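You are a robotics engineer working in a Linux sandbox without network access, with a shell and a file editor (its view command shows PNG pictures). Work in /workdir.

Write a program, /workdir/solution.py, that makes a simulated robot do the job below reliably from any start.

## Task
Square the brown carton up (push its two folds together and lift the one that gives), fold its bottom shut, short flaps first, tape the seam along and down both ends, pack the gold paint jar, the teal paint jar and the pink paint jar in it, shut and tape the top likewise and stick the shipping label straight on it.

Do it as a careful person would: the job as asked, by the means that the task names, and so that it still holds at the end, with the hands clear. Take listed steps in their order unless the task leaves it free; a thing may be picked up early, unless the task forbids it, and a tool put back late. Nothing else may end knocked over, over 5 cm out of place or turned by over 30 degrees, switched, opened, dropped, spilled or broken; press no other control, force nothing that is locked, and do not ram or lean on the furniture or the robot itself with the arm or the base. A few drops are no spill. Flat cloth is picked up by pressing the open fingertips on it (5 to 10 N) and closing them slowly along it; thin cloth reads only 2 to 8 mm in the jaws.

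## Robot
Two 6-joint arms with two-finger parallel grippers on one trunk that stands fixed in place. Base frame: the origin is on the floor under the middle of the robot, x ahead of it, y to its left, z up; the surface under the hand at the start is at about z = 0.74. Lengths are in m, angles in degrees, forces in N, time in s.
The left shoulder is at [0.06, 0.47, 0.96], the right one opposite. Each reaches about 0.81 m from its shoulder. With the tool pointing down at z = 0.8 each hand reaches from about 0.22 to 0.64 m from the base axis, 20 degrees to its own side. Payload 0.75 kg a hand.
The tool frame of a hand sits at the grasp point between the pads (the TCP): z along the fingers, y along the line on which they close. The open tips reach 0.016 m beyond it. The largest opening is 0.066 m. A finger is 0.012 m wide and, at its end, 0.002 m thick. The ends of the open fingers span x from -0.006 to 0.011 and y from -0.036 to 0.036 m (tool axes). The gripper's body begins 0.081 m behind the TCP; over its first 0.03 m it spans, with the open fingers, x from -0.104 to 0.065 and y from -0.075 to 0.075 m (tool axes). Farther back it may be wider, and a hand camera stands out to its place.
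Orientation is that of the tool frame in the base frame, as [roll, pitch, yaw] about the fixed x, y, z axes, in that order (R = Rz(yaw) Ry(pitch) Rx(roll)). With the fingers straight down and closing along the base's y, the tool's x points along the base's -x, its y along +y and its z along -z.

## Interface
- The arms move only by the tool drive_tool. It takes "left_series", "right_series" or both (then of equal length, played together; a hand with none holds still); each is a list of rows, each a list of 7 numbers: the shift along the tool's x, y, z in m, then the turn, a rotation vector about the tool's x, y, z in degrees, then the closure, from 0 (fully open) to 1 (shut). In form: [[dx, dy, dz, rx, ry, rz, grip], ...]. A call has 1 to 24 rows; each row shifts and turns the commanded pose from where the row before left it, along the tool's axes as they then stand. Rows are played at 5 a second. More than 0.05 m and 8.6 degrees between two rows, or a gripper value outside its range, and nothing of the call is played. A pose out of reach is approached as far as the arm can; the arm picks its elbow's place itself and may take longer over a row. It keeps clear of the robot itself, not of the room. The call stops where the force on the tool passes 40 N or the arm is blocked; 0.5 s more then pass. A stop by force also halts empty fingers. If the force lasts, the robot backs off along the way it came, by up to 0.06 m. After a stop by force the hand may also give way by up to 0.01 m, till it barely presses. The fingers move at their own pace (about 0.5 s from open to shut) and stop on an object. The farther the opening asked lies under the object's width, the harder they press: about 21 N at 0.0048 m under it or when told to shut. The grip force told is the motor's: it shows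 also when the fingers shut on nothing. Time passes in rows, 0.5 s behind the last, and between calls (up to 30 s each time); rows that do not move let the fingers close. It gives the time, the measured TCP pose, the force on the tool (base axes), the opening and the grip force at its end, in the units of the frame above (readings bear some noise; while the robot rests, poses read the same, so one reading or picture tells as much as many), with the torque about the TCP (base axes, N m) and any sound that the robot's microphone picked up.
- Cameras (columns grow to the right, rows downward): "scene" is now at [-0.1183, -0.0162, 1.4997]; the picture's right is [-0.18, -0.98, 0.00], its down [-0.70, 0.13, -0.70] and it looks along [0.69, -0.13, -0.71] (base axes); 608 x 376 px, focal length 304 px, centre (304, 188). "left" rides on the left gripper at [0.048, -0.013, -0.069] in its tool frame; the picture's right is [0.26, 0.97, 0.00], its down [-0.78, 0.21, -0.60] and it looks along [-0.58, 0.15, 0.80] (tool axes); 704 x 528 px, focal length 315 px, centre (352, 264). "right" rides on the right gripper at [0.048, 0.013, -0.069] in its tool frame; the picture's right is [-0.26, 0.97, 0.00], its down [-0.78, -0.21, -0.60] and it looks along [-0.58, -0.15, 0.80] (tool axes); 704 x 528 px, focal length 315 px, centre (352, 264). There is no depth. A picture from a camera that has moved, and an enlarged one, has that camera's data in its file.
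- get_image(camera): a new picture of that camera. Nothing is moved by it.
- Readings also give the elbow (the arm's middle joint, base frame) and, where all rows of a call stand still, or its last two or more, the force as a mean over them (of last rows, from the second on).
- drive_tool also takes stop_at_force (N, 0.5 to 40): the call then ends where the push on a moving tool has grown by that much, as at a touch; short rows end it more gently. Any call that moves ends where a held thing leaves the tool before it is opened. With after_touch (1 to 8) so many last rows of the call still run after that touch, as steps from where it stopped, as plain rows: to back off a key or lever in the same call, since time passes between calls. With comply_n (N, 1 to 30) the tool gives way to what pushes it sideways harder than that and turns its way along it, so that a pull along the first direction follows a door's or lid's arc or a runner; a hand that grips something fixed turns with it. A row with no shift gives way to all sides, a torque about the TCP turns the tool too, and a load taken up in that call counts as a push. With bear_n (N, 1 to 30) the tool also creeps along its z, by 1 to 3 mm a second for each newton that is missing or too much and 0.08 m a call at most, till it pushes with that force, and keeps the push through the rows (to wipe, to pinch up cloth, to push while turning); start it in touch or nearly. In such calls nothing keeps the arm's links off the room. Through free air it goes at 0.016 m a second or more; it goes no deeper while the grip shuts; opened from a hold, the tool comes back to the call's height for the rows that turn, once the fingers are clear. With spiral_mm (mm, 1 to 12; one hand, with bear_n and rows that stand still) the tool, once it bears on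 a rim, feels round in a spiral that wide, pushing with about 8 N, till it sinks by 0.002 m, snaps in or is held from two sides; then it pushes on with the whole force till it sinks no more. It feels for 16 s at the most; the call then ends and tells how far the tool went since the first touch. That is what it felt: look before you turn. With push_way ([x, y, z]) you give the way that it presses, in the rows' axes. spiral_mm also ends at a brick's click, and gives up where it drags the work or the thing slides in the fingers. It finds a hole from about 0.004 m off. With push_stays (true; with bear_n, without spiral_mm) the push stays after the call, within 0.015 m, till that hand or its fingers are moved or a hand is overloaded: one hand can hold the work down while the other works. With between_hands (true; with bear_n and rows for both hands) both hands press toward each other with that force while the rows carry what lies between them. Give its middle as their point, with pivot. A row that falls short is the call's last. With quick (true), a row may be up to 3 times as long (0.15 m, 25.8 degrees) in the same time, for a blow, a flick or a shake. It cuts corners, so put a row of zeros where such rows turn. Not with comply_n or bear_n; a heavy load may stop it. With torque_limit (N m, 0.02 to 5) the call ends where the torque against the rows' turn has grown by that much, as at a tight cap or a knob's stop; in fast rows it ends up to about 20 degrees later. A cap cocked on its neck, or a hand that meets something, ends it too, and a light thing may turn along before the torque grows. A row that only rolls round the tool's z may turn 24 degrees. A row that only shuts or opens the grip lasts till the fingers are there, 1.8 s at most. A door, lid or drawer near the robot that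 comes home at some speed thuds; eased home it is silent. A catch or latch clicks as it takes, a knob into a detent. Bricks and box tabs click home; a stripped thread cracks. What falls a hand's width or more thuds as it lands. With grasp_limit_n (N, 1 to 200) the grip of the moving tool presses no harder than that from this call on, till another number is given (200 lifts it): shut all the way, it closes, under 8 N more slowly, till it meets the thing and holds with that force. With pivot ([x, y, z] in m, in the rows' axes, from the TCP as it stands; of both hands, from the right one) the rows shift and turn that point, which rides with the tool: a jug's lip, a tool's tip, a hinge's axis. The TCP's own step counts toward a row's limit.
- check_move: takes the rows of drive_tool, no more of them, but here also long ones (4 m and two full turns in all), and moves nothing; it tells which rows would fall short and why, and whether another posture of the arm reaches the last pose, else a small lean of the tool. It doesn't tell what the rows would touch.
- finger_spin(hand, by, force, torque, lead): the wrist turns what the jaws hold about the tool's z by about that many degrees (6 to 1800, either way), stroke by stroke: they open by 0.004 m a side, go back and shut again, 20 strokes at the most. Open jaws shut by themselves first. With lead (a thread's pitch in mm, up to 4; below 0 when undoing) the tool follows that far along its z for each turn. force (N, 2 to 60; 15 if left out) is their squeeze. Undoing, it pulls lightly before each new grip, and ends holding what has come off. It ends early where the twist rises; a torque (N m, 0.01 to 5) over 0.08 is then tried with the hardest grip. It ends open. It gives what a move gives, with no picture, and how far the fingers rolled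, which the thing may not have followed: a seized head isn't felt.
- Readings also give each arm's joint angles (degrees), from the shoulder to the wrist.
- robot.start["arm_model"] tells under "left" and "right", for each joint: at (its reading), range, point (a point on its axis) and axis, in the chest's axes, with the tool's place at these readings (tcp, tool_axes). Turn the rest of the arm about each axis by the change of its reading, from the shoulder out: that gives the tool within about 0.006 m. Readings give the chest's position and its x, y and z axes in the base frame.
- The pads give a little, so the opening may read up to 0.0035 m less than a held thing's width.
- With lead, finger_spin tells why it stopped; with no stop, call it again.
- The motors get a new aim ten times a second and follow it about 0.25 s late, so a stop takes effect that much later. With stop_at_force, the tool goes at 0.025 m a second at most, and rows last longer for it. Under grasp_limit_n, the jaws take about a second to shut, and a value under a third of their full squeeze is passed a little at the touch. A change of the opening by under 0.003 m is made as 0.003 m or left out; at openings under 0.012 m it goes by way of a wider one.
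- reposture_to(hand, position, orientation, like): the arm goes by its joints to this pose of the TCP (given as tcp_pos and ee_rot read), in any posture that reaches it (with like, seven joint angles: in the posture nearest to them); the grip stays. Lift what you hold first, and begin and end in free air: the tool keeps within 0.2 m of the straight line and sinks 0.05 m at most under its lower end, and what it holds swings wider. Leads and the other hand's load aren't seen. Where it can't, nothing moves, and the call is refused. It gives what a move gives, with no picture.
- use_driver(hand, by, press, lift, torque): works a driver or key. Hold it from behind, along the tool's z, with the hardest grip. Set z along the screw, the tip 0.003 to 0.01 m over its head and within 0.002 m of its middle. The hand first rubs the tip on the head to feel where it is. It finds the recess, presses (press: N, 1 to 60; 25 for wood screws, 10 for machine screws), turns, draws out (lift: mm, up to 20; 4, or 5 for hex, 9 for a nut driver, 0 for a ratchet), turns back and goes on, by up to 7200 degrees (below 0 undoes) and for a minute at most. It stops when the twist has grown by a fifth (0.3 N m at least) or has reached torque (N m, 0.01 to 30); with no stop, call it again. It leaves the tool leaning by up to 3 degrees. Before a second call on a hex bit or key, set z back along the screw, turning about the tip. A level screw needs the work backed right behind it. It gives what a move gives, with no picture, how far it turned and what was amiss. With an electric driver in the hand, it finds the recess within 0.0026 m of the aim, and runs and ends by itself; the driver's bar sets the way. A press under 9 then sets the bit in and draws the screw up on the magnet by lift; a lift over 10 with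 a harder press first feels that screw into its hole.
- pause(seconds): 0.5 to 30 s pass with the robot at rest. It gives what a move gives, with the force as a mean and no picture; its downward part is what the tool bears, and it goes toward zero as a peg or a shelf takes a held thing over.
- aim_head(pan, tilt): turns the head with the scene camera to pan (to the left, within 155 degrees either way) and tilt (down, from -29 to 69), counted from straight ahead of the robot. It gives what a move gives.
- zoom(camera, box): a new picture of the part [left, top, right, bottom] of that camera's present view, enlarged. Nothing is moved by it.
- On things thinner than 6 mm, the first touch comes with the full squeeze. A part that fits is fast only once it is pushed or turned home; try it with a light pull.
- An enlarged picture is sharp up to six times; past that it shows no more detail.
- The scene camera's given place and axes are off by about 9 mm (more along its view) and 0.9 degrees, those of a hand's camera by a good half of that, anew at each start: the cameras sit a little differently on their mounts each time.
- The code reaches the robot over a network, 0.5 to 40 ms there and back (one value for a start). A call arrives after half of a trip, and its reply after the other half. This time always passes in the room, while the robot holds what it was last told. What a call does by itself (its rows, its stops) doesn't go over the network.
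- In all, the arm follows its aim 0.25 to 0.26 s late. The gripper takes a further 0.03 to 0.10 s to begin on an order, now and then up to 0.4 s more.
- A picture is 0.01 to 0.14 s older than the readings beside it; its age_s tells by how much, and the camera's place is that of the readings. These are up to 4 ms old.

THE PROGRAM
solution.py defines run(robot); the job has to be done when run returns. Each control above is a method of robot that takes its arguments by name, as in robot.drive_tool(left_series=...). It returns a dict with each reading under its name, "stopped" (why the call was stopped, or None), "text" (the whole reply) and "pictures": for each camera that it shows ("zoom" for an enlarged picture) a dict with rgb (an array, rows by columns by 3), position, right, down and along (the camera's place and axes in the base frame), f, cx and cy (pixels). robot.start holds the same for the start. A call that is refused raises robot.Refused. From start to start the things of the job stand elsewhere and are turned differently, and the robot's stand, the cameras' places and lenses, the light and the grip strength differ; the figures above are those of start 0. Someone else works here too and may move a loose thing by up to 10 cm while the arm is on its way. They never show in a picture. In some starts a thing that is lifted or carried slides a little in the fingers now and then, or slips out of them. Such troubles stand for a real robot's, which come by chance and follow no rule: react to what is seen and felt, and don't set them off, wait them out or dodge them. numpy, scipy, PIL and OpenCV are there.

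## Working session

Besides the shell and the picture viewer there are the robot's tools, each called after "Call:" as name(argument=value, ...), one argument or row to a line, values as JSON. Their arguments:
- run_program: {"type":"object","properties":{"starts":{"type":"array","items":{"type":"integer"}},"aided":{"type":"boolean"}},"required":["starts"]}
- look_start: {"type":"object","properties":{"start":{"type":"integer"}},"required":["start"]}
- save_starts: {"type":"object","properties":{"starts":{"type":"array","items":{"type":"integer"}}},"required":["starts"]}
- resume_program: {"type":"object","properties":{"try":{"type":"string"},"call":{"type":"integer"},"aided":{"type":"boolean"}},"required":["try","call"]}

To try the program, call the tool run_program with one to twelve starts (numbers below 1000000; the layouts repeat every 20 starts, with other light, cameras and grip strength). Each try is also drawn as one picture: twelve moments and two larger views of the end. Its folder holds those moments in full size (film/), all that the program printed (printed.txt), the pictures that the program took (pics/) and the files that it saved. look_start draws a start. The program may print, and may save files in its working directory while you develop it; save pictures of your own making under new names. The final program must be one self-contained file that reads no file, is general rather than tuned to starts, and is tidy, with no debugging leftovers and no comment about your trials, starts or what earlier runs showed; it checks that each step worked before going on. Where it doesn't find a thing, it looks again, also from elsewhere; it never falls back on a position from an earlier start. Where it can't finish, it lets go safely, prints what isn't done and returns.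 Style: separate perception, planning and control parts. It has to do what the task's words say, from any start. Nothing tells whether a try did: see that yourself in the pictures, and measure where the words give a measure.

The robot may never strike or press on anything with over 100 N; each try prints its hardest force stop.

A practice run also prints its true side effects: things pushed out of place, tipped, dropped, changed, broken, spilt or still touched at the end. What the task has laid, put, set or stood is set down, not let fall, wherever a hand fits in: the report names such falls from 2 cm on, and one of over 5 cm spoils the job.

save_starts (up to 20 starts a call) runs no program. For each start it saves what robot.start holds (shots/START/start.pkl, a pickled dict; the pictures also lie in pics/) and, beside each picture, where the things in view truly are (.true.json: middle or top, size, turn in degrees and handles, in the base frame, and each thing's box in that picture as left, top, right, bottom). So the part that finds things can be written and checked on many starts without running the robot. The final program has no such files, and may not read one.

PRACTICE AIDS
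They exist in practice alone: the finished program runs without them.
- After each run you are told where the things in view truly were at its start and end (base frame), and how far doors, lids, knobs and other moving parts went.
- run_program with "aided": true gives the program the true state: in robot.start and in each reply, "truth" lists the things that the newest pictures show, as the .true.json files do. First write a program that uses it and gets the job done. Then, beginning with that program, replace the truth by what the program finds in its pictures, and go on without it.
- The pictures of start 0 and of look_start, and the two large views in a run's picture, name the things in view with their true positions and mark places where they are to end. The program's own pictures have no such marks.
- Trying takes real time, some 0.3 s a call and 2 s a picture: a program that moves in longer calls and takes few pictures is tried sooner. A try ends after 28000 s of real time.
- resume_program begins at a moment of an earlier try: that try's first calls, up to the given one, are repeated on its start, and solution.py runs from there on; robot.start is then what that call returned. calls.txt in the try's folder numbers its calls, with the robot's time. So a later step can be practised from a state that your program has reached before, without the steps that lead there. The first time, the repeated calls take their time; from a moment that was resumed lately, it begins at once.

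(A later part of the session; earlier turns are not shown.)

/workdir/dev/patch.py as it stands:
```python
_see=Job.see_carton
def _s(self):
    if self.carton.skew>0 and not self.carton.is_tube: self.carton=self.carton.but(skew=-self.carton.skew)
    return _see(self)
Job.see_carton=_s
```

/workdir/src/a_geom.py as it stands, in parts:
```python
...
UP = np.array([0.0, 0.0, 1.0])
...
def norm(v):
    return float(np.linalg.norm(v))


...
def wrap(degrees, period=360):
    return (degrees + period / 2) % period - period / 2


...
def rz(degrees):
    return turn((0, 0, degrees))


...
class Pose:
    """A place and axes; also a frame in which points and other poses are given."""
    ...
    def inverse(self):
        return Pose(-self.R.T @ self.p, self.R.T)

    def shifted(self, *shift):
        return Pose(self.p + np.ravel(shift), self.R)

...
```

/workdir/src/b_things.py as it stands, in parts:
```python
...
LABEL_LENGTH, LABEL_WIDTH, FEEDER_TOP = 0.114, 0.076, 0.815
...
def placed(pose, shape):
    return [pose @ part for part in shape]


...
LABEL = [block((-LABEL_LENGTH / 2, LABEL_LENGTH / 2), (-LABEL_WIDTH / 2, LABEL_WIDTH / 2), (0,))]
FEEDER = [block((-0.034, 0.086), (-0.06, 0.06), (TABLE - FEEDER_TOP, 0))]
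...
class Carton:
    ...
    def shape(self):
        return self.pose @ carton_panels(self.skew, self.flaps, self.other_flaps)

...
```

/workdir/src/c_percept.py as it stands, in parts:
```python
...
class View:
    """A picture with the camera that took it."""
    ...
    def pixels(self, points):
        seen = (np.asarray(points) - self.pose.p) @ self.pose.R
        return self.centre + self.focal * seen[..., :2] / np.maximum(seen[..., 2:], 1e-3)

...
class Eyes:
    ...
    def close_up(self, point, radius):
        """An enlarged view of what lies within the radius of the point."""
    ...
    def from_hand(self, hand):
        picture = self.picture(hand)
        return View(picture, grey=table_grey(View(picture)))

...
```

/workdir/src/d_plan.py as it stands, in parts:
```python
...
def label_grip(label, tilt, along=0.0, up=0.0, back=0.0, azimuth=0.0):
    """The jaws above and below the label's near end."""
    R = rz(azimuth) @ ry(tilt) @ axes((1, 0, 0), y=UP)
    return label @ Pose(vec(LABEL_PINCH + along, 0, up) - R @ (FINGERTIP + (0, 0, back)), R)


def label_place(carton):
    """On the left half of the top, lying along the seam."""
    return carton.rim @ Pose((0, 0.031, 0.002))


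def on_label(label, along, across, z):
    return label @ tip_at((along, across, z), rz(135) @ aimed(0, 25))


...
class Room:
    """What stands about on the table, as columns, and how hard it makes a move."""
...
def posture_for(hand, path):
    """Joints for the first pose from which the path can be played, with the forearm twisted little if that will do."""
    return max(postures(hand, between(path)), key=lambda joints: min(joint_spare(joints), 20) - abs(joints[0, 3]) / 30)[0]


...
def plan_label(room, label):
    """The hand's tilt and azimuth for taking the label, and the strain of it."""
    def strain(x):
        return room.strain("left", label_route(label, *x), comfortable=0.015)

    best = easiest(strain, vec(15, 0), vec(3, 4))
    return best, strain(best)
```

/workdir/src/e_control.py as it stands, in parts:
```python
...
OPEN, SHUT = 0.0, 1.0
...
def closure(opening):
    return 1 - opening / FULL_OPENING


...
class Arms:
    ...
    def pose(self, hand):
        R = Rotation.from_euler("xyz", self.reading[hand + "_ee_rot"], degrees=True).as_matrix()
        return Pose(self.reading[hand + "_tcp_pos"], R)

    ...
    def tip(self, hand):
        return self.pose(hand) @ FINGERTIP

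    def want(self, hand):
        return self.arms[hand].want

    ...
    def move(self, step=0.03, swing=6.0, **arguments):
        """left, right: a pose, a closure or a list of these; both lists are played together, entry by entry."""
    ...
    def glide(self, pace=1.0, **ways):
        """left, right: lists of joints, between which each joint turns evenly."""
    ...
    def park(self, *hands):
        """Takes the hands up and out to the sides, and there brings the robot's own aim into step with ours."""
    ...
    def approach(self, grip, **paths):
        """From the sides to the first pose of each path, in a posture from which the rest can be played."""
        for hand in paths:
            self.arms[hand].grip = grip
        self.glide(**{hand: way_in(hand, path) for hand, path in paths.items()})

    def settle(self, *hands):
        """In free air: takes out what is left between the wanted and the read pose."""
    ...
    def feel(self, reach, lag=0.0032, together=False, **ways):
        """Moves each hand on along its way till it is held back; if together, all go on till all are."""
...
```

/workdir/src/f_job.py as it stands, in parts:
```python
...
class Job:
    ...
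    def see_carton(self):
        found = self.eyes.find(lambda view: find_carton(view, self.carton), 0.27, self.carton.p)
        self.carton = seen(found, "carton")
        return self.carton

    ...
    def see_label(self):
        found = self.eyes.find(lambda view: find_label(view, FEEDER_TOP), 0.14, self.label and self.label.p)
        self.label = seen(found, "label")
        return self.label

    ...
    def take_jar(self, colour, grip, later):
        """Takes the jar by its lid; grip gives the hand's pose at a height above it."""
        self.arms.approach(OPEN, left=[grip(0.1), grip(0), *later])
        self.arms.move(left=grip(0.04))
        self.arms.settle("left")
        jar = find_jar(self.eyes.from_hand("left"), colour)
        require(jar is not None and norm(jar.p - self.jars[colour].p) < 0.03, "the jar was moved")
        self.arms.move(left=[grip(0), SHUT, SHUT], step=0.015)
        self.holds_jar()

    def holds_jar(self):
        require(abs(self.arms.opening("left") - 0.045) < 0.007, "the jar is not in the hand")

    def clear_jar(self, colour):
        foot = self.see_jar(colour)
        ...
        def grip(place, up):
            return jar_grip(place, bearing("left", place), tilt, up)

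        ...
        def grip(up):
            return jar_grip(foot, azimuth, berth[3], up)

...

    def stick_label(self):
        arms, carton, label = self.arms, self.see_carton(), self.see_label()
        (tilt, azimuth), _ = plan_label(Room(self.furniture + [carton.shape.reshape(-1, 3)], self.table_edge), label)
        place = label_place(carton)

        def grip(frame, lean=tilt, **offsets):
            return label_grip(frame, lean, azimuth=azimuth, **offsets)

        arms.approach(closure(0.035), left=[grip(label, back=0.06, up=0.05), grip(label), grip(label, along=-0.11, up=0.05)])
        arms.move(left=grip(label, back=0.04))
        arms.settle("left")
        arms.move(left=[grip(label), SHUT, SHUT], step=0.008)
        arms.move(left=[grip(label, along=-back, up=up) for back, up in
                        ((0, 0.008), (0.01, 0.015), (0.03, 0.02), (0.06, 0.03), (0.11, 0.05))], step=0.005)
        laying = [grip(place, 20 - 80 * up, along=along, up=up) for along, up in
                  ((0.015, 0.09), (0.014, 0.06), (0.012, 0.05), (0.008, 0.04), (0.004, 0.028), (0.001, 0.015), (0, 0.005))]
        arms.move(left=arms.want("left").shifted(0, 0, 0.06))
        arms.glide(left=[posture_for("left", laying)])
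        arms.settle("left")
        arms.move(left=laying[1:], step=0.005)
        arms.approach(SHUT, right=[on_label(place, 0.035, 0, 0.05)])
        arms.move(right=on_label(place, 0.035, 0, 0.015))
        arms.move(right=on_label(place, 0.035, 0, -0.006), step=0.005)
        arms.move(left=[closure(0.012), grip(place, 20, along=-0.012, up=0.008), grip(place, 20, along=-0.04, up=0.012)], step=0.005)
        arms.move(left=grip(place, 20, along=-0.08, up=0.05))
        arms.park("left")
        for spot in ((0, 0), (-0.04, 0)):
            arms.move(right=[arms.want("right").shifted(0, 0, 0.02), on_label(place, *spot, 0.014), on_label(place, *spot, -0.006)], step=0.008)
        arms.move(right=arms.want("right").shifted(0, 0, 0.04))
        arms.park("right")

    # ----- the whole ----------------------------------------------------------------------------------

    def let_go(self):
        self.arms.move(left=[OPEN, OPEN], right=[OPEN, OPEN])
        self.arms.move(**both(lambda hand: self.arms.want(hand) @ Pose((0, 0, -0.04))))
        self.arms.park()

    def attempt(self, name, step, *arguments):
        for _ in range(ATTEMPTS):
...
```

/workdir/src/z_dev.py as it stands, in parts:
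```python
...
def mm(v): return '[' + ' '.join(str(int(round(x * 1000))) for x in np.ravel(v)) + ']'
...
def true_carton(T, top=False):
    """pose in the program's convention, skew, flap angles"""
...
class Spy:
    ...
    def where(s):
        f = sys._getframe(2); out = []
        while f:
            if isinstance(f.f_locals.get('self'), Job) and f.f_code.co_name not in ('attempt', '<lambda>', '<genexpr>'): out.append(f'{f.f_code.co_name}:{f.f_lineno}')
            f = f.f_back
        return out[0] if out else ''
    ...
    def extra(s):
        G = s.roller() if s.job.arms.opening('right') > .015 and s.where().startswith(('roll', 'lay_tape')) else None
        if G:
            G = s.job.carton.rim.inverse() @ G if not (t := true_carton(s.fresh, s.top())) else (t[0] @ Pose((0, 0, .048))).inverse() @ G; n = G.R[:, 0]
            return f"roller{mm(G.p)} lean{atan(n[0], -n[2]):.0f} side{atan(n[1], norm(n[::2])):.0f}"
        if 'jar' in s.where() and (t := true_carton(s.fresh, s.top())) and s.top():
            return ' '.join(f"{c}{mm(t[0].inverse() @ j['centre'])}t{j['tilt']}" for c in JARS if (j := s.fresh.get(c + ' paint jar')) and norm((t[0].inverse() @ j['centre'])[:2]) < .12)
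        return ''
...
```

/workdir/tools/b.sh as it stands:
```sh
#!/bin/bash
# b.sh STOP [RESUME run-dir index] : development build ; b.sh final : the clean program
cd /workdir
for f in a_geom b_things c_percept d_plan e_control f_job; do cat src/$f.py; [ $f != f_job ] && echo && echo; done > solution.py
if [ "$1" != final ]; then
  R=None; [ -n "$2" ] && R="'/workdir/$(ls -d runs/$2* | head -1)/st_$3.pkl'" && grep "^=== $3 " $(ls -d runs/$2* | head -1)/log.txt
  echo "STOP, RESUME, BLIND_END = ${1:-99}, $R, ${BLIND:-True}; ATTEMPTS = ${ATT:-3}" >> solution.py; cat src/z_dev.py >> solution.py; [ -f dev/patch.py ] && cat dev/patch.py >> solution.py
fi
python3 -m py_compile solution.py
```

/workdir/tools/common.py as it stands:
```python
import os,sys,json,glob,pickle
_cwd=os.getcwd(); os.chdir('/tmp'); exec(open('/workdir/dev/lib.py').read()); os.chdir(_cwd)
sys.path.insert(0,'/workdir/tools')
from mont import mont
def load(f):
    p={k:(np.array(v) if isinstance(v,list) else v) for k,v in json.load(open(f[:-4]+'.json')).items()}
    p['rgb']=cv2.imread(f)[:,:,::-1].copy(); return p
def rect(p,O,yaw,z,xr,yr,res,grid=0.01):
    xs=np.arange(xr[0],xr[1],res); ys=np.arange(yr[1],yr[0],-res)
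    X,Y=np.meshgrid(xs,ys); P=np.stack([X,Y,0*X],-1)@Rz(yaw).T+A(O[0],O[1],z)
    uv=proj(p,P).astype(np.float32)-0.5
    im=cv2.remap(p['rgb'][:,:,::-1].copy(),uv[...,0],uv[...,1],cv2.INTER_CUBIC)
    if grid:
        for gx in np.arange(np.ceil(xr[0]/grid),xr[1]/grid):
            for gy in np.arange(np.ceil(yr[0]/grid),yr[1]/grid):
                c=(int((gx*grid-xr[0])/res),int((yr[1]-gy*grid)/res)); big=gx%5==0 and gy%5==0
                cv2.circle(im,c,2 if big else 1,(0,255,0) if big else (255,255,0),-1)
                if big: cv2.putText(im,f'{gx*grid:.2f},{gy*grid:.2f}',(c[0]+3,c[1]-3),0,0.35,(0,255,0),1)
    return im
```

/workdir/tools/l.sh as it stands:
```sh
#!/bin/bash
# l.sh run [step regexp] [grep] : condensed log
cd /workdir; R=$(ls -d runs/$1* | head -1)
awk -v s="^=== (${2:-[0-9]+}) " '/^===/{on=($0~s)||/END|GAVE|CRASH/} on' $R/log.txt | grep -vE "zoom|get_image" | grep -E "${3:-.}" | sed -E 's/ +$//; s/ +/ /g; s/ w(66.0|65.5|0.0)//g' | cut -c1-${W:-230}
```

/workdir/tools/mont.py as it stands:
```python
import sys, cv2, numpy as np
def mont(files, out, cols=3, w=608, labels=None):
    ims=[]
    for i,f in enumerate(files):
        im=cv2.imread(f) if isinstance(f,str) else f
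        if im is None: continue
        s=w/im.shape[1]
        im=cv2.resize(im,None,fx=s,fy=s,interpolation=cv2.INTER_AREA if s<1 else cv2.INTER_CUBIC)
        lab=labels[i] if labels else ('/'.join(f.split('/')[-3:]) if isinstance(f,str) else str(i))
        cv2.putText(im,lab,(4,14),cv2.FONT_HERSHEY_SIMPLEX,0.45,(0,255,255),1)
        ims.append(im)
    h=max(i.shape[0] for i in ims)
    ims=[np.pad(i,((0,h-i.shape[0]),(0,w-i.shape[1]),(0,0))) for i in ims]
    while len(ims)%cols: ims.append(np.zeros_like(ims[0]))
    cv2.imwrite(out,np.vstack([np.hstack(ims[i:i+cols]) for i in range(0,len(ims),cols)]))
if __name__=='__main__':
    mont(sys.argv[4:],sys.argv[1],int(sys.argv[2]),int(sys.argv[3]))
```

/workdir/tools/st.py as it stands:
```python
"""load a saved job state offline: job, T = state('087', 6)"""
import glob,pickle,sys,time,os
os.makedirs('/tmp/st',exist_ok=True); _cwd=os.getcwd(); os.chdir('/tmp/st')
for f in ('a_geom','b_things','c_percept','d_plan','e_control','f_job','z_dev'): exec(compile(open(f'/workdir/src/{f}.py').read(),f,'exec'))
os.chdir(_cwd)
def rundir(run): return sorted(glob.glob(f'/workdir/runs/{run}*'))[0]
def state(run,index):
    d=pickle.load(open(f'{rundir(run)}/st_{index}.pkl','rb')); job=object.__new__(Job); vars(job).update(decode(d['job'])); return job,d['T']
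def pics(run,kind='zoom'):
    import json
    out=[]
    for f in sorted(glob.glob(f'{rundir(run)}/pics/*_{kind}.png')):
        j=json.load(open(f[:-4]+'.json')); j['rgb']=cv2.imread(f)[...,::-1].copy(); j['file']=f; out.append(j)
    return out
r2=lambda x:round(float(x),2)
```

View /workdir/v/a.png

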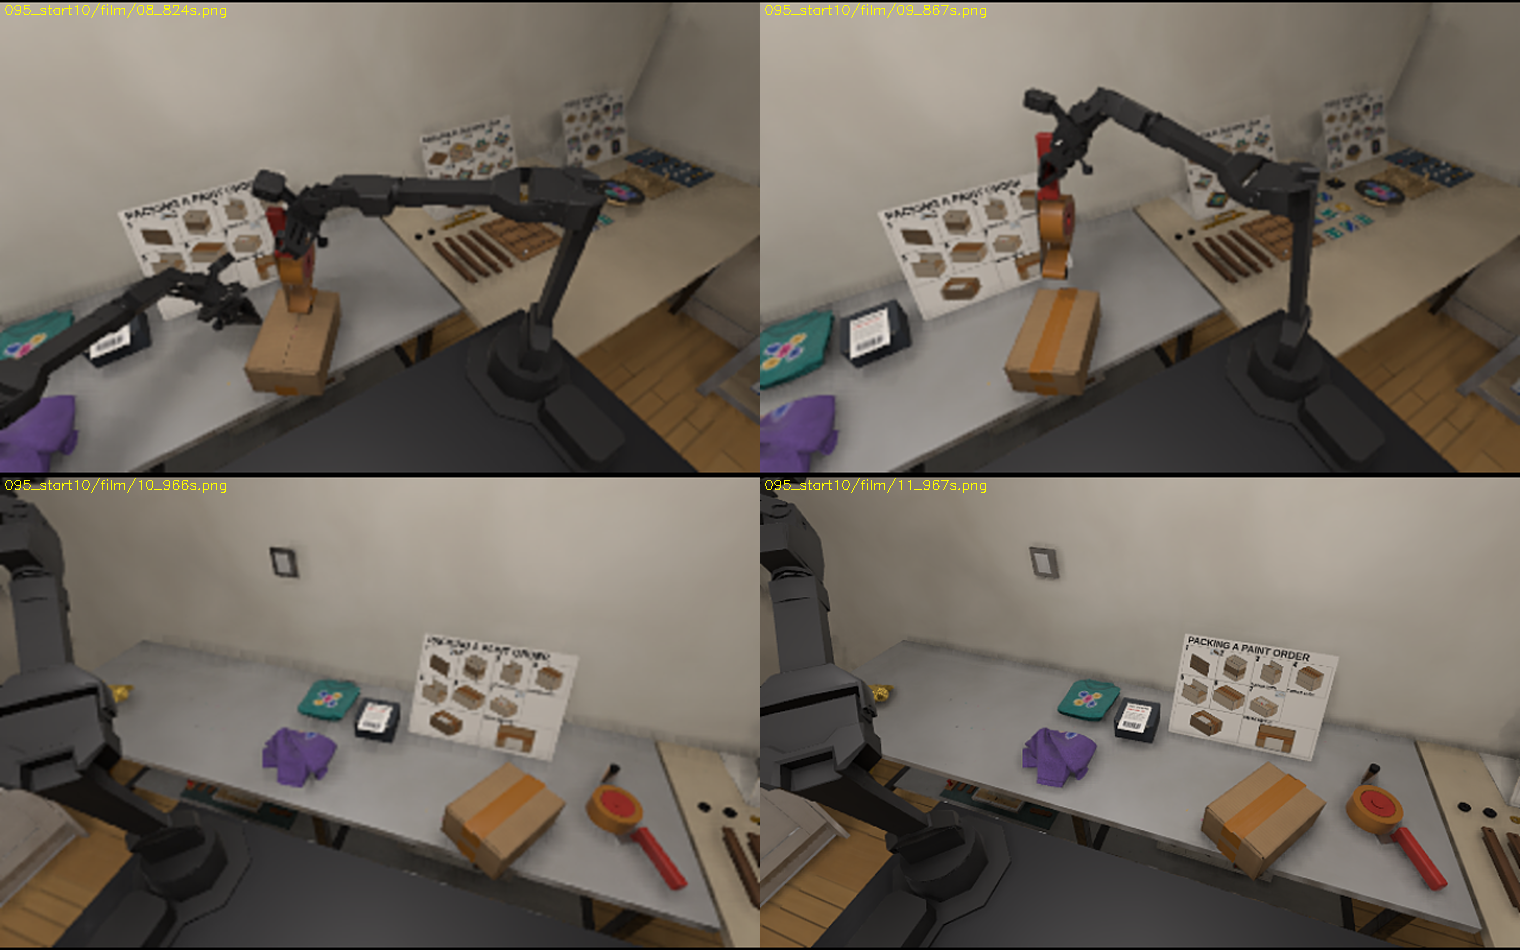

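```bash
cd /workdir && cut -c1-200 runs/083*/log.txt | grep -v TRUTH | head -50; grep -n -A22 "def label" dev/common.py | head -60
```

```text
rooms left [29, 29] [  42.   25.  128.   54.  -58. -112.]
#411 t=849.1 l p=[0.51  0.268 0.832] e=[ 3 -3  2] r=[ 0 -1  0] F=[-5  4  7] w=0.035 g=0 room=33
#412 t=849.8 l p=[0.507 0.272 0.829] e=[ 0  1 -1] r=[0 0 0] F=[ 4 -3 -5] w=0.035 g=0 room=33
#414 t=851.5 l p=[0.546 0.274 0.82 ] e=[0 1 1] r=[0 0 0] F=[-7  3  5] w=0.035 g=0 room=29
   >> in [[0.601, 0.278, 0.815], -87.0, 0, [0.814, 0.816]] 0.035
#416 t=852.6 l p=[0.547 0.273 0.818] e=[ 1  0 -1] r=[0 0 0] F=[-5  2  5] w=0.0 g=22 room=29
   >> shut [[0.601, 0.278, 0.82], -87.0, 2, [0.815, 0.826]] 0.0
=== saved pinched at call 417
#418 t=853.8 l p=[0.545 0.276 0.824] e=[-1  3 -3] r=[0 0 0] F=[ 5 -5 -9] w=0.0 g=21 room=30
   >> (0.0, 0.008) [[0.6, 0.281, 0.824], -86.0, 10, [0.815, 0.832]] 0.0
#419 t=855.1 l p=[0.535 0.274 0.831] e=[-1  1 -3] r=[0 0 0] F=[ 6 -4 -9] w=0.0 g=22 room=32
   >> (0.01, 0.015) [[0.589, 0.279, 0.827], -86.0, 14, [0.815, 0.84]] 0.0
#421 t=856.8 l p=[0.515 0.273 0.836] e=[-1  2 -3] r=[0 0 0] F=[ 6 -4 -8] w=0.0 g=22 room=34
   >> (0.03, 0.02) [[0.569, 0.278, 0.83], -86.0, 17, [0.815, 0.844]] 0.0
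#422 t=858.9 l p=[0.486 0.271 0.846] e=[ 0  1 -3] r=[0 0 0] F=[ 6 -4 -9] w=0.0 g=22 room=38
   >> (0.06, 0.03) [[0.538, 0.275, 0.835], -86.0, 22, [0.815, 0.854]] 0.0
#424 t=861.8 l p=[0.436 0.269 0.866] e=[ 0  2 -3] r=[0 0 0] F=[ 5 -4 -9] w=0.0 g=22 room=42
   >> (0.11, 0.05) [[0.485, 0.272, 0.848], -85.0, 29, [0.821, 0.875]] 0.0
=== saved label at call 426
331:def label_frame(d):
332-    t=d.spy.T['shipping label']; return Pose(t['centre'],rz(t['yaw']+90))
333:def label_grip(L,az=0,tilt=15,x=-.043,y=0,flip=1,back=0,up=0):
334-    R=rz(az)@ry(tilt)@axes((1,0,0),y=(0,0,flip)); return L@Pose(vec(x,y,up)-R@(.002,0,.016+back),R)
335:def label_tell(d,tag): t=d.spy.fresh.get('shipping label'); log('   >>',tag,t and [t[k] for k in('centre','yaw','tilt','foot_top_z')],d.c.opening('left'))
```

```bash
cd /workdir && python3 - <<'E'
p='src/f_job.py'; s=open(p).read()
s=s.replace('''        arms.move(left=[grip(label), SHUT, SHUT], step=0.008)
''','''        self.eyes.from_hand("left")
        arms.move(left=grip(label, back=0.008), step=0.008)
        self.eyes.from_hand("left")
        arms.feel(0.035, left=label.R[:, 0])
        self.eyes.from_hand("left")
        label = label.shifted(label.R[:, 0] * ((arms.pose("left").p - grip(label).p) @ label.R[:, 0] - 0.007))
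        arms.move(left=[grip(label), SHUT, SHUT], step=0.008)
        self.eyes.from_hand("left")
''').replace('''        arms.move(left=arms.want("left").shifted(0, 0, 0.06))
''','''        arms.move(left=arms.want("left").shifted(0, 0, 0.06))
        self.eyes.from_hand("left")
        self.eyes.close_up(arms.tip("left"), 0.14)
''').replace('''        arms.move(left=laying[1:], step=0.005)
''','''        self.eyes.close_up(arms.tip("left"), 0.14)
        arms.move(left=laying[1:], step=0.005)
        self.eyes.close_up(arms.tip("left"), 0.14)
''').replace('''        arms.move(right=arms.want("right").shifted(0, 0, 0.04))
        arms.park("right")
''','''        arms.move(right=arms.want("right").shifted(0, 0, 0.04))
        arms.park("right")
        self.see_carton()
''')
open(p,'w').write(s)
p='src/z_dev.py'; s=open(p).read()
s=s.replace("""        if 'jar' in s.where()""","""        if 'label' in s.where() and (t := s.fresh.get('shipping label')):
            K = true_carton(s.cT, True); rel = K and norm((K[0].inverse() @ t['centre'])[:2]) < .15
            return f"label{mm(K[0].inverse() @ t['centre']) + 'rel' if rel else mm(t['centre'])} yaw{wrap(t['yaw'] + 90 - (K[0].yaw if rel else 0), 180):.0f} tilt{t['tilt']} z{mm(t['foot_top_z'])}"
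        if 'jar' in s.where()""")
open(p,'w').write(s)
E
: > dev/patch.py; ATT=1 BLIND=False tools/b.sh 18 095 18
```

```text
=== 18 stick the label on (after call 426, t=890.0, real 549)
```

Call:
resume_program(
  try="runs/095_start10",
  call=426,
  aided=true,
)

```text
start 10: the program ran to its end; ended at 928 s after 26 calls; force stops 0; side effects: none; picture: runs/096_start10/film.png
truly, at the start (base frame, m): brown carton middle [0.402, 0.021, 0.742], turned -88.0 degrees; gold paint jar middle [0.402, 0.213, 0.772], turned -104.0 degrees; brown carton inside top [0.36, 0.02, 0.818], turned -88.0 degrees; teal paint jar middle [0.441, 0.288, 0.772], turned -21.0 degrees; pink paint jar middle [0.544, 0.166, 0.772], turned 41.0 degrees; shipping label middle [0.601, 0.278, 0.815], turned -87.0 degrees; brown carton back bottom flap middle [0.32, -0.131, 0.751], turned to 0.0 degrees (shut 90.0, open 0.0); brown carton back wall middle [0.406, -0.129, 0.751], turned to 178.0 degrees (shut 90.0, open 0.0); brown carton front bottom flap middle [0.316, 0.019, 0.742], turned to 0.0 degrees (shut 90.0, open 0.0); brown carton left bottom flap middle [0.319, 0.054, 0.748], turned to 0.0 degrees (shut 90.0, open 0.0); brown carton left wall middle [0.401, 0.056, 0.748], turned to 2.0 degrees (shut 90.0, open 0.0); brown carton back top flap middle [0.492, -0.127, 0.751], turned to 0.0 degrees (shut 90.0, open 0.0); brown carton front top flap middle [0.488, 0.023, 0.742], turned to 0.0 degrees (shut 90.0, open 0.0); brown carton left top flap middle [0.484, 0.058, 0.748], turned to 0.0 degrees (shut 90.0, open 0.0); purple t-shirt middle [0.449, 0.453, 0.761], its own corners (two of the hem, then the upper outer ends) [[0.406, 0.445, 0.745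], [0.392, 0.472, 0.742], [0.435, 0.408, 0.741], [0.392, 0.527, 0.741]], the middle of its top edge [0.488, 0.442, 0.746], 27% lying open; label feeder middle [0.627, 0.279, 0.777], turned -87.0 degrees
truly, at the end (base frame, m): shipping label middle [0.601, 0.278, 0.815], turned -87.0 degrees
truly, parts that move: brown carton back bottom flap turns from 90 (shut) to 0 (open) degrees: 0 at the start, 0 to 0 on the way, 0 at the end; brown carton back wall turns from 90 (shut) to 0 (open) degrees: 178 at the start, 92.5 to 178 on the way, 92.5 at the end; brown carton front bottom flap turns from 90 (shut) to 0 (open) degrees: 0 at the start, 0 to 90.3 on the way, 90 at the end; brown carton left bottom flap turns from 90 (shut) to 0 (open) degrees: 0 at the start, 0 to 92.3 on the way, 91.2 at the end; brown carton left wall turns from 90 (shut) to 0 (open) degrees: 2 at the start, 2 to 87.5 on the way, 87.5 at the end; brown carton back top flap turns from 90 (shut) to 0 (open) degrees: 0 at the start, -2.5 to 90.4 on the way, 90.2 at the end; brown carton front top flap turns from 90 (shut) to 0 (open) degrees: 0 at the start, -0.8 to 90.4 on the way, 90.4 at the end; brown carton left top flap turns from 90 (shut) to 0 (open) degrees: 0 at the start, -9.3 to 172 on the way, 92.7 at the end
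Trying to stick the label on: a hand felt nothing where it should.
```

```bash
cd /workdir && tools/l.sh 096 | sed -E 's/\|\| C[^l]*(l[bt]f=[0-9]+ )*([r][bt]f=[0-9]+ )*//' | cut -c1-200; python3 tools/mont.py v/a.png 4 400 $(ls runs/096_start10/pics/*.png | tail -9 | head -9)
```

```text
=== 18 stick the label on (after call 426, t=891.2, real 0)
>> saw carton [384 -106] h55.4 roll0 sk0.0 ERR [-5 -1 1] h0.5 sk2.5
>> saw label [600 276] 4 ERR [-1 -2 0] 0.5
>> plan_label [15.0, 0.0] 0.0 strain 0.00 (0s)
#431 stick_label:1753 |l p[257 807 1475] e[3 1 -2] F[3 5 5] w35.0 label[601 278 815] yaw3 tilt0 z[814 816]
#432 stick_label:1753 |l p[488 269 1082] e[1 2 1] F[-1 0 3] w35.0 label[601 278 815] yaw3 tilt0 z[814 816]
#433 stick_label:1753 |l p[485 266 885] e[-2 -1 1] F[2 -1 5] w35.0 label[601 278 815] yaw3 tilt0 z[814 816]
#434 stick_label:1754 |l p[508 268 831] e[1 -1 2] F[-6 4 6] w35.0 label[601 278 815] yaw3 tilt0 z[814 816]
#436 stick_label:1757 |l p[538 270 822] e[1 0 1] F[-6 4 5] w35.0 label[601 278 815] yaw3 tilt0 z[814 816]
#438 stick_label:1759 |l p[541 270 822] e[0 -1 0] F[-7 4 5] w35.0 label[601 278 815] yaw3 tilt0 z[814 816]
#439 stick_label:1759 |l p[546 269 822] e[1 -2 0] F[-7 3 5] w35.0 label[601 278 815] yaw3 tilt0 z[814 816]
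#440 stick_label:1759 |l p[550 270 822] e[1 -1 1] F[-6 3 6] w35.0 label[601 278 815] yaw3 tilt0 z[814 816]
#441 stick_label:1759 |l p[554 270 821] e[0 -2 0] F[-8 4 5] w35.0 label[601 278 815] yaw3 tilt0 z[814 816]
#442 stick_label:1759 |l p[556 270 822] e[-1 -1 0] F[-8 5 5] w35.0 label[601 278 815] yaw3 tilt0 z[814 816]
#443 stick_label:1759 |l p[561 270 822] e[0 -2 0] F[-6 4 5] w35.0 label[601 278 815] yaw3 tilt0 z[814 816]
#444 stick_label:1759 |l p[565 270 822] e[0 -3 1] F[-7 4 5] w35.0 label[601 278 815] yaw3 tilt0 z[814 816]
#445 stick_label:1759 |l p[569 270 822] e[0 -2 1] F[-6 3 5] w35.0 label[601 278 815] yaw3 tilt0 z[815 816]
#446 stick_label:1759 |l p[573 271 821] e[0 -2 0] F[-9 4 6] w35.0 label[601 278 815] yaw3 tilt0 z[814 816]
>> SAYS Trying to stick the label on: a hand felt nothing where it should.
#447 let_go:1791 |l p[574 270 821] e[1 -2 0] F[-4 1 4] |r p[380 -728 1316] e[1 -1 -5] F[0 0 -2]
#448 let_go:1792 |l p[535 269 830] e[0 -1 -2] F[6 -4 -9] |r p[346 -705 1336] e[-1 2 2] F[6 -4 7]
#449 let_go:1793 |l p[357 778 1402] e[-1 -3 1] F[2 -1 -4] |r p[374 -713 1313] e[0 2 0] F[-4 2 -5] ||
#450 let_go:1793 |l p[229 810 1467] e[2 -3 0] F[1 1 -3] |r p[381 -714 1307] e[0 2 -1] F[-5 3 -7]
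=== GAVE UP
```

View /workdir/v/a.png

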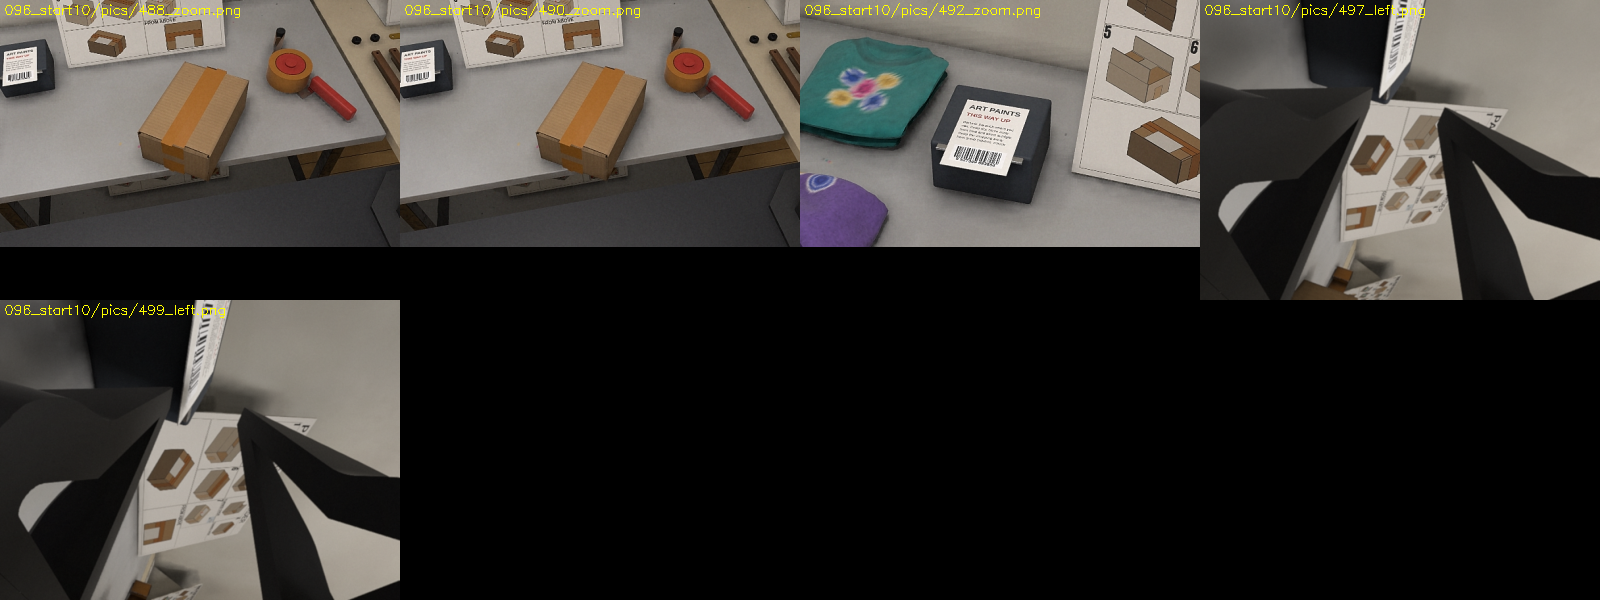

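```bash
cd /workdir && cat > /tmp/a.py <<'E'
import sys; sys.path.insert(0,'/workdir/tools')
from st import *
L=Pose((.601,.278,.815),rz(3)); out=[]
for p in pics('096','left'):
    V=View(p); im=p['rgb'][...,::-1].copy()
    for sh,col in ((placed(L,LABEL),(0,0,255)),(placed(L,FEEDER),(0,255,0))):
        for q in V.pixels(sh[0]): cv2.circle(im,tuple(int(x) for x in q),4,col,1)
    out.append(im); print(p['position'])
z=pics('096')[2]; V=View(z); im=z['rgb'][...,::-1].copy(); im=cv2.resize(im[80:340,150:450],None,fx=528/260,fy=528/260)
cv2.imwrite('v/a.png',np.hstack(out+[im[:528]]))
E
python3 /tmp/a.py; python3 -c "
import pickle;d=pickle.load(open('runs/096_start10/st_18.pkl','rb'));print(d['T']['label feeder']);print(d['T']['shipping label'])"
```

```text
[0.4347, 0.311, 0.8358]
[0.4654, 0.3135, 0.8268]
{'name': 'label feeder', 'centre': [0.627, 0.279, 0.777], 'size': [0.12, 0.118, 0.075], 'yaw': -87.0, 'tilt': 0, 'foot_top_z': [0.74, 0.815]}
{'name': 'shipping label', 'centre': [0.601, 0.278, 0.815], 'size': [0.076, 0.114, 0.0], 'yaw': -87.0, 'tilt': 0, 'foot_top_z': [0.814, 0.816]}
```

View /workdir/v/a.png

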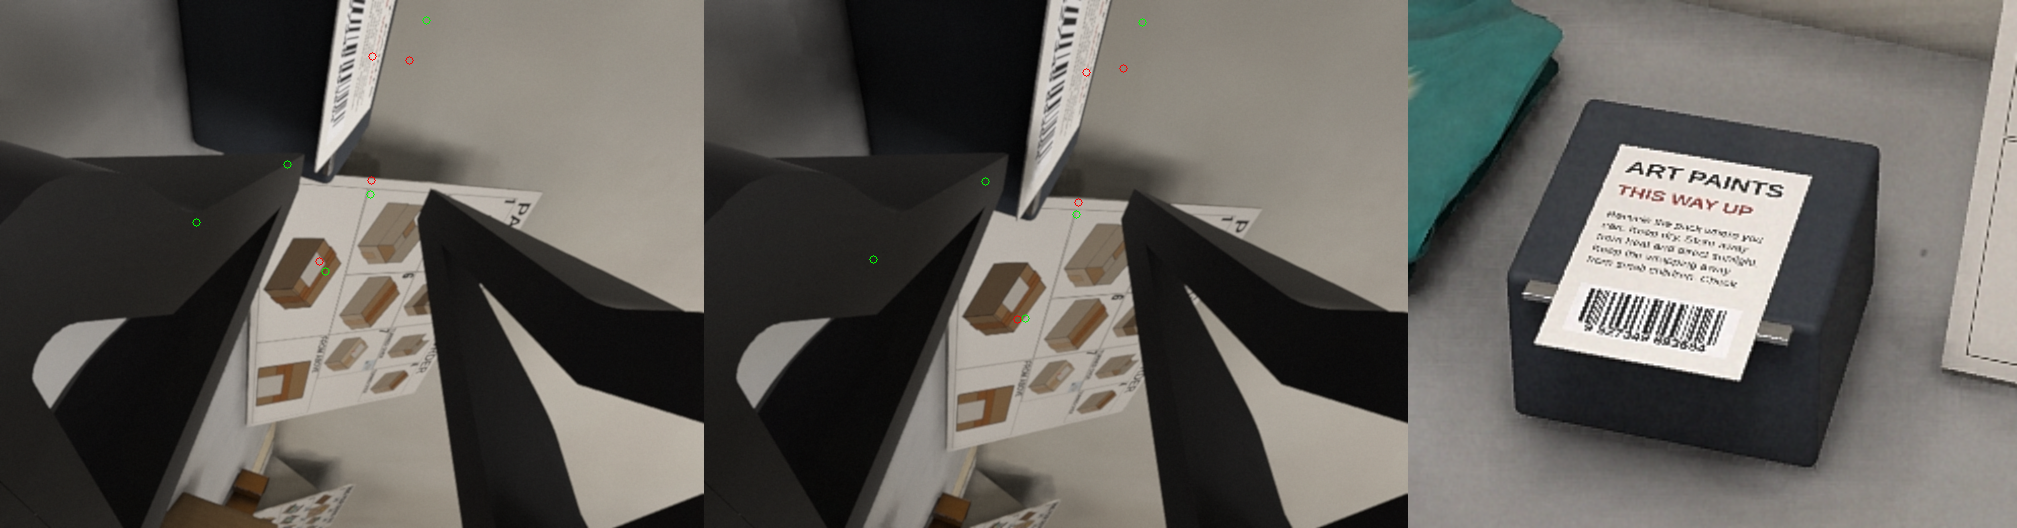

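```bash
cd /workdir && python3 - <<'E'
p='src/f_job.py'; s=open(p).read()
old=s[s.index("    def stick_label(self):"):s.index("    # ----- the whole")]
new='''    def take_label(self, label, tilt, azimuth):
        """Feels for the feeder's top and front, then pinches the end that juts out. Gives what the arm's reading is off by."""
        arms, off = self.arms, np.zeros(3)

        def grip(**offsets):
            return label_grip(label.shifted(off), tilt, azimuth=azimuth, **offsets)

        arms.approach(SHUT, left=[grip(along=0.03, up=0.06), grip(), grip(along=-0.11, up=0.05)])
        arms.move(left=grip(along=0.03, up=0.025))
        arms.settle("left")
        arms.feel(0.055, left=-UP)
        off += UP * (arms.tip("left")[2] - FEEDER_TOP - 0.003)
        arms.move(left=[grip(along=0.03, up=0.015), grip(along=-0.045, up=0.015), closure(0.035), grip(along=-0.045)], step=0.015)
        arms.settle("left")
        arms.move(left=grip(along=-0.005), step=0.008)
        arms.feel(0.045, left=label.R[:, 0])
        off += label.R[:, 0] * ((arms.pose("left").p - grip().p) @ label.R[:, 0] - 0.0105)
        arms.move(left=[grip(along=0.003), SHUT, SHUT], step=0.008)
        arms.move(left=[grip(along=-back, up=up) for back, up in
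                        ((0, 0.008), (0.01, 0.015), (0.03, 0.02), (0.06, 0.03), (0.11, 0.05))], step=0.005)
        arms.move(left=grip(along=-0.11, up=0.11))
        return off

    def stick_label(self):
        arms, carton, label = self.arms, self.see_carton(), self.see_label()
        (tilt, azimuth), _ = plan_label(Room(self.furniture + [carton.shape.reshape(-1, 3)], self.table_edge), label)
        place = label_place(carton)
        held = place @ Pose(self.take_label(label, tilt, azimuth) @ label.R)
        self.eyes.from_hand("left")
        self.eyes.close_up(arms.tip("left"), 0.14)

        def grip(lean, **offsets):
            return label_grip(held, lean, azimuth=azimuth, **offsets)

        laying = [grip(20 - 80 * up, along=along, up=up) for along, up in
                  ((0.018, 0.1), (0.017, 0.06), (0.015, 0.05), (0.011, 0.04), (0.007, 0.028), (0.004, 0.015), (0.003, 0.008))]
        arms.glide(left=[posture_for("left", laying)])
        arms.settle("left")
        self.eyes.close_up(place.p, 0.14)
        arms.move(left=laying[1:], step=0.005)
        self.eyes.close_up(place.p, 0.14)
        arms.approach(SHUT, right=[on_label(place, 0.035, 0, 0.05)])
        arms.move(right=on_label(place, 0.035, 0, 0.015))
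        arms.move(right=on_label(place, 0.035, 0, -0.006), step=0.005)
        arms.move(left=[closure(0.012), grip(20, along=-0.012, up=0.01), grip(20, along=-0.04, up=0.014)], step=0.005)
        arms.move(left=grip(20, along=-0.08, up=0.05))
        arms.park("left")
        for spot in ((0, 0), (-0.04, 0)):
            arms.move(right=[arms.want("right").shifted(0, 0, 0.02), on_label(place, *spot, 0.014), on_label(place, *spot, -0.006)], step=0.008)
        arms.move(right=arms.want("right").shifted(0, 0, 0.04))
        arms.park("right")
        self.see_carton()

'''
s=s.replace(old,new); open(p,'w').write(s)
E
ATT=1 BLIND=False tools/b.sh 18 095 18
```

```text
=== 18 stick the label on (after call 426, t=890.0, real 549)
```

Call:
resume_program(
  try="runs/095_start10",
  call=426,
  aided=true,
)

```text
start 10: the program ran to its end; ended at 1003 s after 70 calls; force stops 0; side effects: none; picture: runs/097_start10/film.png
truly, at the start (base frame, m): brown carton middle [0.402, 0.021, 0.742], turned -88.0 degrees; gold paint jar middle [0.402, 0.213, 0.772], turned -104.0 degrees; brown carton inside top [0.36, 0.02, 0.818], turned -88.0 degrees; teal paint jar middle [0.441, 0.288, 0.772], turned -21.0 degrees; pink paint jar middle [0.544, 0.166, 0.772], turned 41.0 degrees; shipping label middle [0.601, 0.278, 0.815], turned -87.0 degrees; brown carton back bottom flap middle [0.32, -0.131, 0.751], turned to 0.0 degrees (shut 90.0, open 0.0); brown carton back wall middle [0.406, -0.129, 0.751], turned to 178.0 degrees (shut 90.0, open 0.0); brown carton front bottom flap middle [0.316, 0.019, 0.742], turned to 0.0 degrees (shut 90.0, open 0.0); brown carton left bottom flap middle [0.319, 0.054, 0.748], turned to 0.0 degrees (shut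 90.0, open 0.0); brown carton left wall middle [0.401, 0.056, 0.748], turned to 2.0 degrees (shut 90.0, open 0.0); brown carton back top flap middle [0.492, -0.127, 0.751], turned to 0.0 degrees (shut 90.0, open 0.0); brown carton front top flap middle [0.488, 0.023, 0.742], turned to 0.0 degrees (shut 90.0, open 0.0); brown carton left top flap middle [0.484, 0.058, 0.748], turned to 0.0 degrees (shut 90.0, open 0.0); purple t-shirt middle [0.449, 0.453, 0.761], its own corners (two of the hem, then the upper outer ends) [[0.406, 0.445, 0.745], [0.392, 0.472, 0.742], [0.435, 0.408, 0.741], [0.392, 0.527, 0.741]], the middle of its top edge [0.488, 0.442, 0.746], 27% lying open; label feeder middle [0.627, 0.279, 0.777], turned -87.0 degrees
truly, at the end (base frame, m): brown carton middle [0.433, -0.038, 0.79], turned -36.0 degrees; shipping label middle [0.411, -0.081, 0.84], turned -127.0 degrees
truly, parts that move: brown carton back bottom flap turns from 90 (shut) to 0 (open) degrees: 0 at the start, 0 to 0 on the way, 0 at the end; brown carton back wall turns from 90 (shut) to 0 (open) degrees: 178 at the start, 92.5 to 178 on the way, 92.5 at the end; brown carton front bottom flap turns from 90 (shut) to 0 (open) degrees: 0 at the start, 0 to 0 on the way, 0 at the end; brown carton left bottom flap turns from 90 (shut) to 0 (open) degrees: 0 at the start, 0 to 0 on the way, 0 at the end; brown carton left wall turns from 90 (shut) to 0 (open) degrees: 2 at the start, 2 to 87.5 on the way, 87.5 at the end; brown carton back top flap turns from 90 (shut) to 0 (open) degrees: 0 at the start, 0 to 90.2 on the way, 90 at the end; brown carton front top flap turns from 90 (shut) to 0 (open) degrees: 0 at the start, 0 to 90.4 on the way, 90.4 at the end; brown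 carton left top flap turns from 90 (shut) to 0 (open) degrees: 0 at the start, 0 to 92.7 on the way, 92.7 at the end
Trying to stick the label on: the carton is not to be seen.
```

```bash
cd /workdir && tools/l.sh 097 | sed -E 's/ [lrbf][bt]f=[0-9]+//g' | cut -c1-200; python3 tools/mont.py v/a.png 3 520 $(ls runs/097_start10/pics/*.png | tail -5)
```

```text
=== 18 stick the label on (after call 426, t=891.2, real 0)
>> saw carton [384 -106] h55.4 roll0 sk0.0 ERR [-5 -1 1] h0.5 sk2.5
>> saw label [600 276] 4 ERR [-1 -2 0] 0.5
>> plan_label [15.0, 0.0] 0.0 strain 0.00 (0s)
#431 take_label:1752 |l p[281 799 1477] e[2 2 -2] F[1 5 3] label[601 278 815] yaw3 tilt0 z[814 816]
#432 take_label:1752 |l p[576 272 1082] e[2 0 0] F[0 1 2] label[601 278 815] yaw3 tilt0 z[814 816]
#433 take_label:1752 |l p[572 272 878] e[-2 -1 -1] F[2 0 5] || C[388 -105 790] hrt[55 0 0] sk-2 label[601 278 815] yaw3 tilt0 z[814 816]
#434 take_label:1753 |l p[576 270 845] e[2 -2 1] F[-7 4 5] label[601 278 815] yaw3 tilt0 z[814 816]
#435 take_label:1754 |l p[574 273 842] e[-1 1 -2] F[4 -2 0] label[601 278 815] yaw3 tilt0 z[814 816]
#436 take_label:1755 |l p[573 274 838] e[-1 1 -2] F[-5 4 7] label[601 278 815] yaw3 tilt0 z[814 816]
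#437 take_label:1755 |l p[574 273 836] e[0 1 -1] F[-6 4 5] label[601 278 815] yaw3 tilt0 z[814 816]
#438 take_label:1755 |l p[574 273 833] e[0 1 0] F[-6 3 6] label[601 278 815] yaw3 tilt0 z[814 816]
#439 take_label:1755 |l p[574 273 828] e[0 1 -1] F[-6 4 6] label[601 278 815] yaw3 tilt0 z[814 816]
#440 take_label:1755 |l p[574 273 824] e[0 1 0] F[-6 4 6] label[601 278 815] yaw3 tilt0 z[814 816]
#441 take_label:1755 |l p[574 273 820] e[0 1 0] F[-5 4 6] label[601 278 815] yaw3 tilt0 z[814 816]
#442 take_label:1755 |l p[575 272 818] e[1 0 2] F[-6 6 6] label[601 278 815] yaw3 tilt0 z[814 816]
#443 take_label:1755 |l p[576 272 818] e[2 0 6] F[-9 5 12] label[601 278 815] yaw3 tilt0 z[814 816]
#444 take_label:1757 |l p[501 268 815] e[1 0 0] F[-4 5 6] w35.0 label[601 278 815] yaw3 tilt0 z[814 816]
#445 take_label:1759 |l p[540 272 815] e[1 2 0] F[-6 4 6] w35.0 label[601 278 815] yaw3 tilt0 z[814 816]
#446 take_label:1760 |l p[544 271 816] e[0 1 1] F[-7 2 6] w35.0 label[601 278 815] yaw3 tilt0 z[814 816]
#447 take_label:1760 |l p[548 272 815] e[1 2 0] F[-6 3 5] w35.0 label[601 278 815] yaw3 tilt0 z[814 816]
#448 take_label:1760 |l p[552 272 815] e[0 1 0] F[-7 3 6] w35.0 label[601 278 815] yaw3 tilt0 z[814 816]
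#449 take_label:1760 |l p[555 272 815] e[0 1 0] F[-7 4 6] w35.0 label[601 278 815] yaw3 tilt0 z[814 816]
#450 take_label:1760 |l p[559 272 814] e[0 1 -1] F[-7 4 5] w35.0 label[601 278 815] yaw3 tilt0 z[814 816]
#451 take_label:1760 |l p[563 273 814] e[0 1 -1] F[-6 4 5] w35.0 label[601 278 815] yaw3 tilt0 z[814 816]
#452 take_label:1760 |l p[567 272 814] e[0 1 -1] F[-8 3 5] w35.0 label[601 278 815] yaw3 tilt0 z[814 816]
#453 take_label:1760 |l p[571 274 814] e[0 2 -1] F[-7 4 6] w35.0 label[601 278 815] yaw3 tilt0 z[814 816]
#454 take_label:1760 |l p[573 274 814] e[-2 1 -1] F[-18 7 9] w34.5 label[601 278 815] yaw3 tilt0 z[814 816]
#455 take_label:1760 |l p[575 272 814] e[-4 0 -2] F[-23 8 10] w34.5 label[602 277 815] yaw4 tilt0 z[814 816]
#456 take_label:1762 |l p[564 275 808] e[-3 3 -7] F[10 -3 -8] w4.3 label[601 278 815] yaw3 tilt0 z[815 816]
#457 take_label:1763 |l p[472 268 854] e[-1 2 -3] F[6 -4 -8] label[508 269 840] yaw1 tilt28 z[815 866]
#458 take_label:1763 |l p[454 268 862] e[0 3 -3] F[5 -5 -8] label[490 268 846] yaw2 tilt30 z[819 874]
#459 take_label:1765 |l p[452 268 920] e[-2 3 -5] F[1 -1 -8] label[488 272 906] yaw2 tilt29 z[880 933]
#463 stick_label:1781 |l p[386 -70 940] e[0 2 0] F[-4 9 3] label[15 26 136]rel yaw0 tilt28 z[900 952]
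#466 stick_label:1784 |l p[374 -62 851] e[0 2 0] F[1 -2 4] || C[389 -105 790] hrt[55 0 0] sk-2 label[7 28 61]rel yaw-2 tilt12 z[840 862]
#469 stick_label:1786 |r p[355 -663 1243] e[1 0 -3] F[1 0 -3] || C[388 -106 790] hrt[55 0 0] sk-2 label[6 28 60]rel yaw-2 tilt10 z[840 859]
#470 stick_label:1786 |r p[432 -106 1043] e[1 -1 -1] F[-13 -9 -6] || C[389 -106 790] hrt[55 0 0] sk-2 label[6 28 59]rel yaw-2 tilt8 z[840 858]
#471 stick_label:1786 |r p[431 -104 906] e[0 1 -1] F[2 2 4] label[6 28 59]rel yaw-2 tilt8 z[840 858]
#472 stick_label:1787 |r p[432 -106 870] e[1 0 -2] F[3 1 4] label[6 28 59]rel yaw-2 tilt8 z[840 858]
#473 stick_label:1788 |r p[433 -104 860] e[2 1 10] F[2 -3 19] || C[389 -105 790] hrt[55 0 0] sk-2 label[5 28 59]rel yaw-2 tilt10 z[839 858]
#474 stick_label:1789 |l p[339 -37 854] e[0 2 -3] F[4 -10 -8] w12.0 label[5 29 55]rel yaw-2 tilt10 z[839 851]
#475 stick_label:1790 |l p[306 -14 890] e[1 3 -3] F[4 -9 -7] w12.0 label[5 29 55]rel yaw-2 tilt10 z[839 850]
#476 stick_label:1791 |l p[523 599 1316] e[0 0 0] F[2 1 -4] w12.0 label[5 29 54]rel yaw-2 tilt8 z[839 849]
#477 stick_label:1791 |l p[235 821 1441] e[0 -1 0] F[2 0 -4] w12.0 label[5 29 54]rel yaw-2 tilt7 z[839 849]
#479 stick_label:1793 |r p[406 -84 860] e[3 1 9] F[2 -2 17] || C[390 -104 790] hrt[55 0 0] sk-2 label[5 30 50]rel yaw-2 tilt0 z[839 841]
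#480 stick_label:1793 |r p[372 -61 860] e[2 1 9] F[2 -1 17] || C[390 -102 790] hrt[54 0 0] sk-2 label[5 29 50]rel yaw-1 tilt0 z[839 841]
#481 stick_label:1794 |r p[370 -63 891] e[1 -1 0] F[-2 -1 -7] label[5 29 50]rel yaw-1 tilt0 z[839 841]
#482 stick_label:1795 |r p[352 -664 1243] e[-1 0 -1] F[7 -5 8] || label[5 29 50]rel yaw-1 tilt0 z[839 841]
>> SAYS Trying to stick the label on: the carton is not to be seen.
#492 let_go:1801 |l p[236 823 1438] e[1 1 -3] F[1 -1 -4] |r p[352 -665 1242] e[-1 -1 -2] F[-1 -1 -5]
#493 let_go:1802 |l p[231 784 1430] e[-1 0 -1] F[5 6 6] |r p[324 -657 1273] e[-1 1 0] F[1 2 -8]
#494 let_go:1803 |l p[206 821 1443] e[-4 -1 0] F[-4 -6 -7] |r p[341 -643 1233] e[-1 0 1] F[0 -2 5]
=== GAVE UP
```

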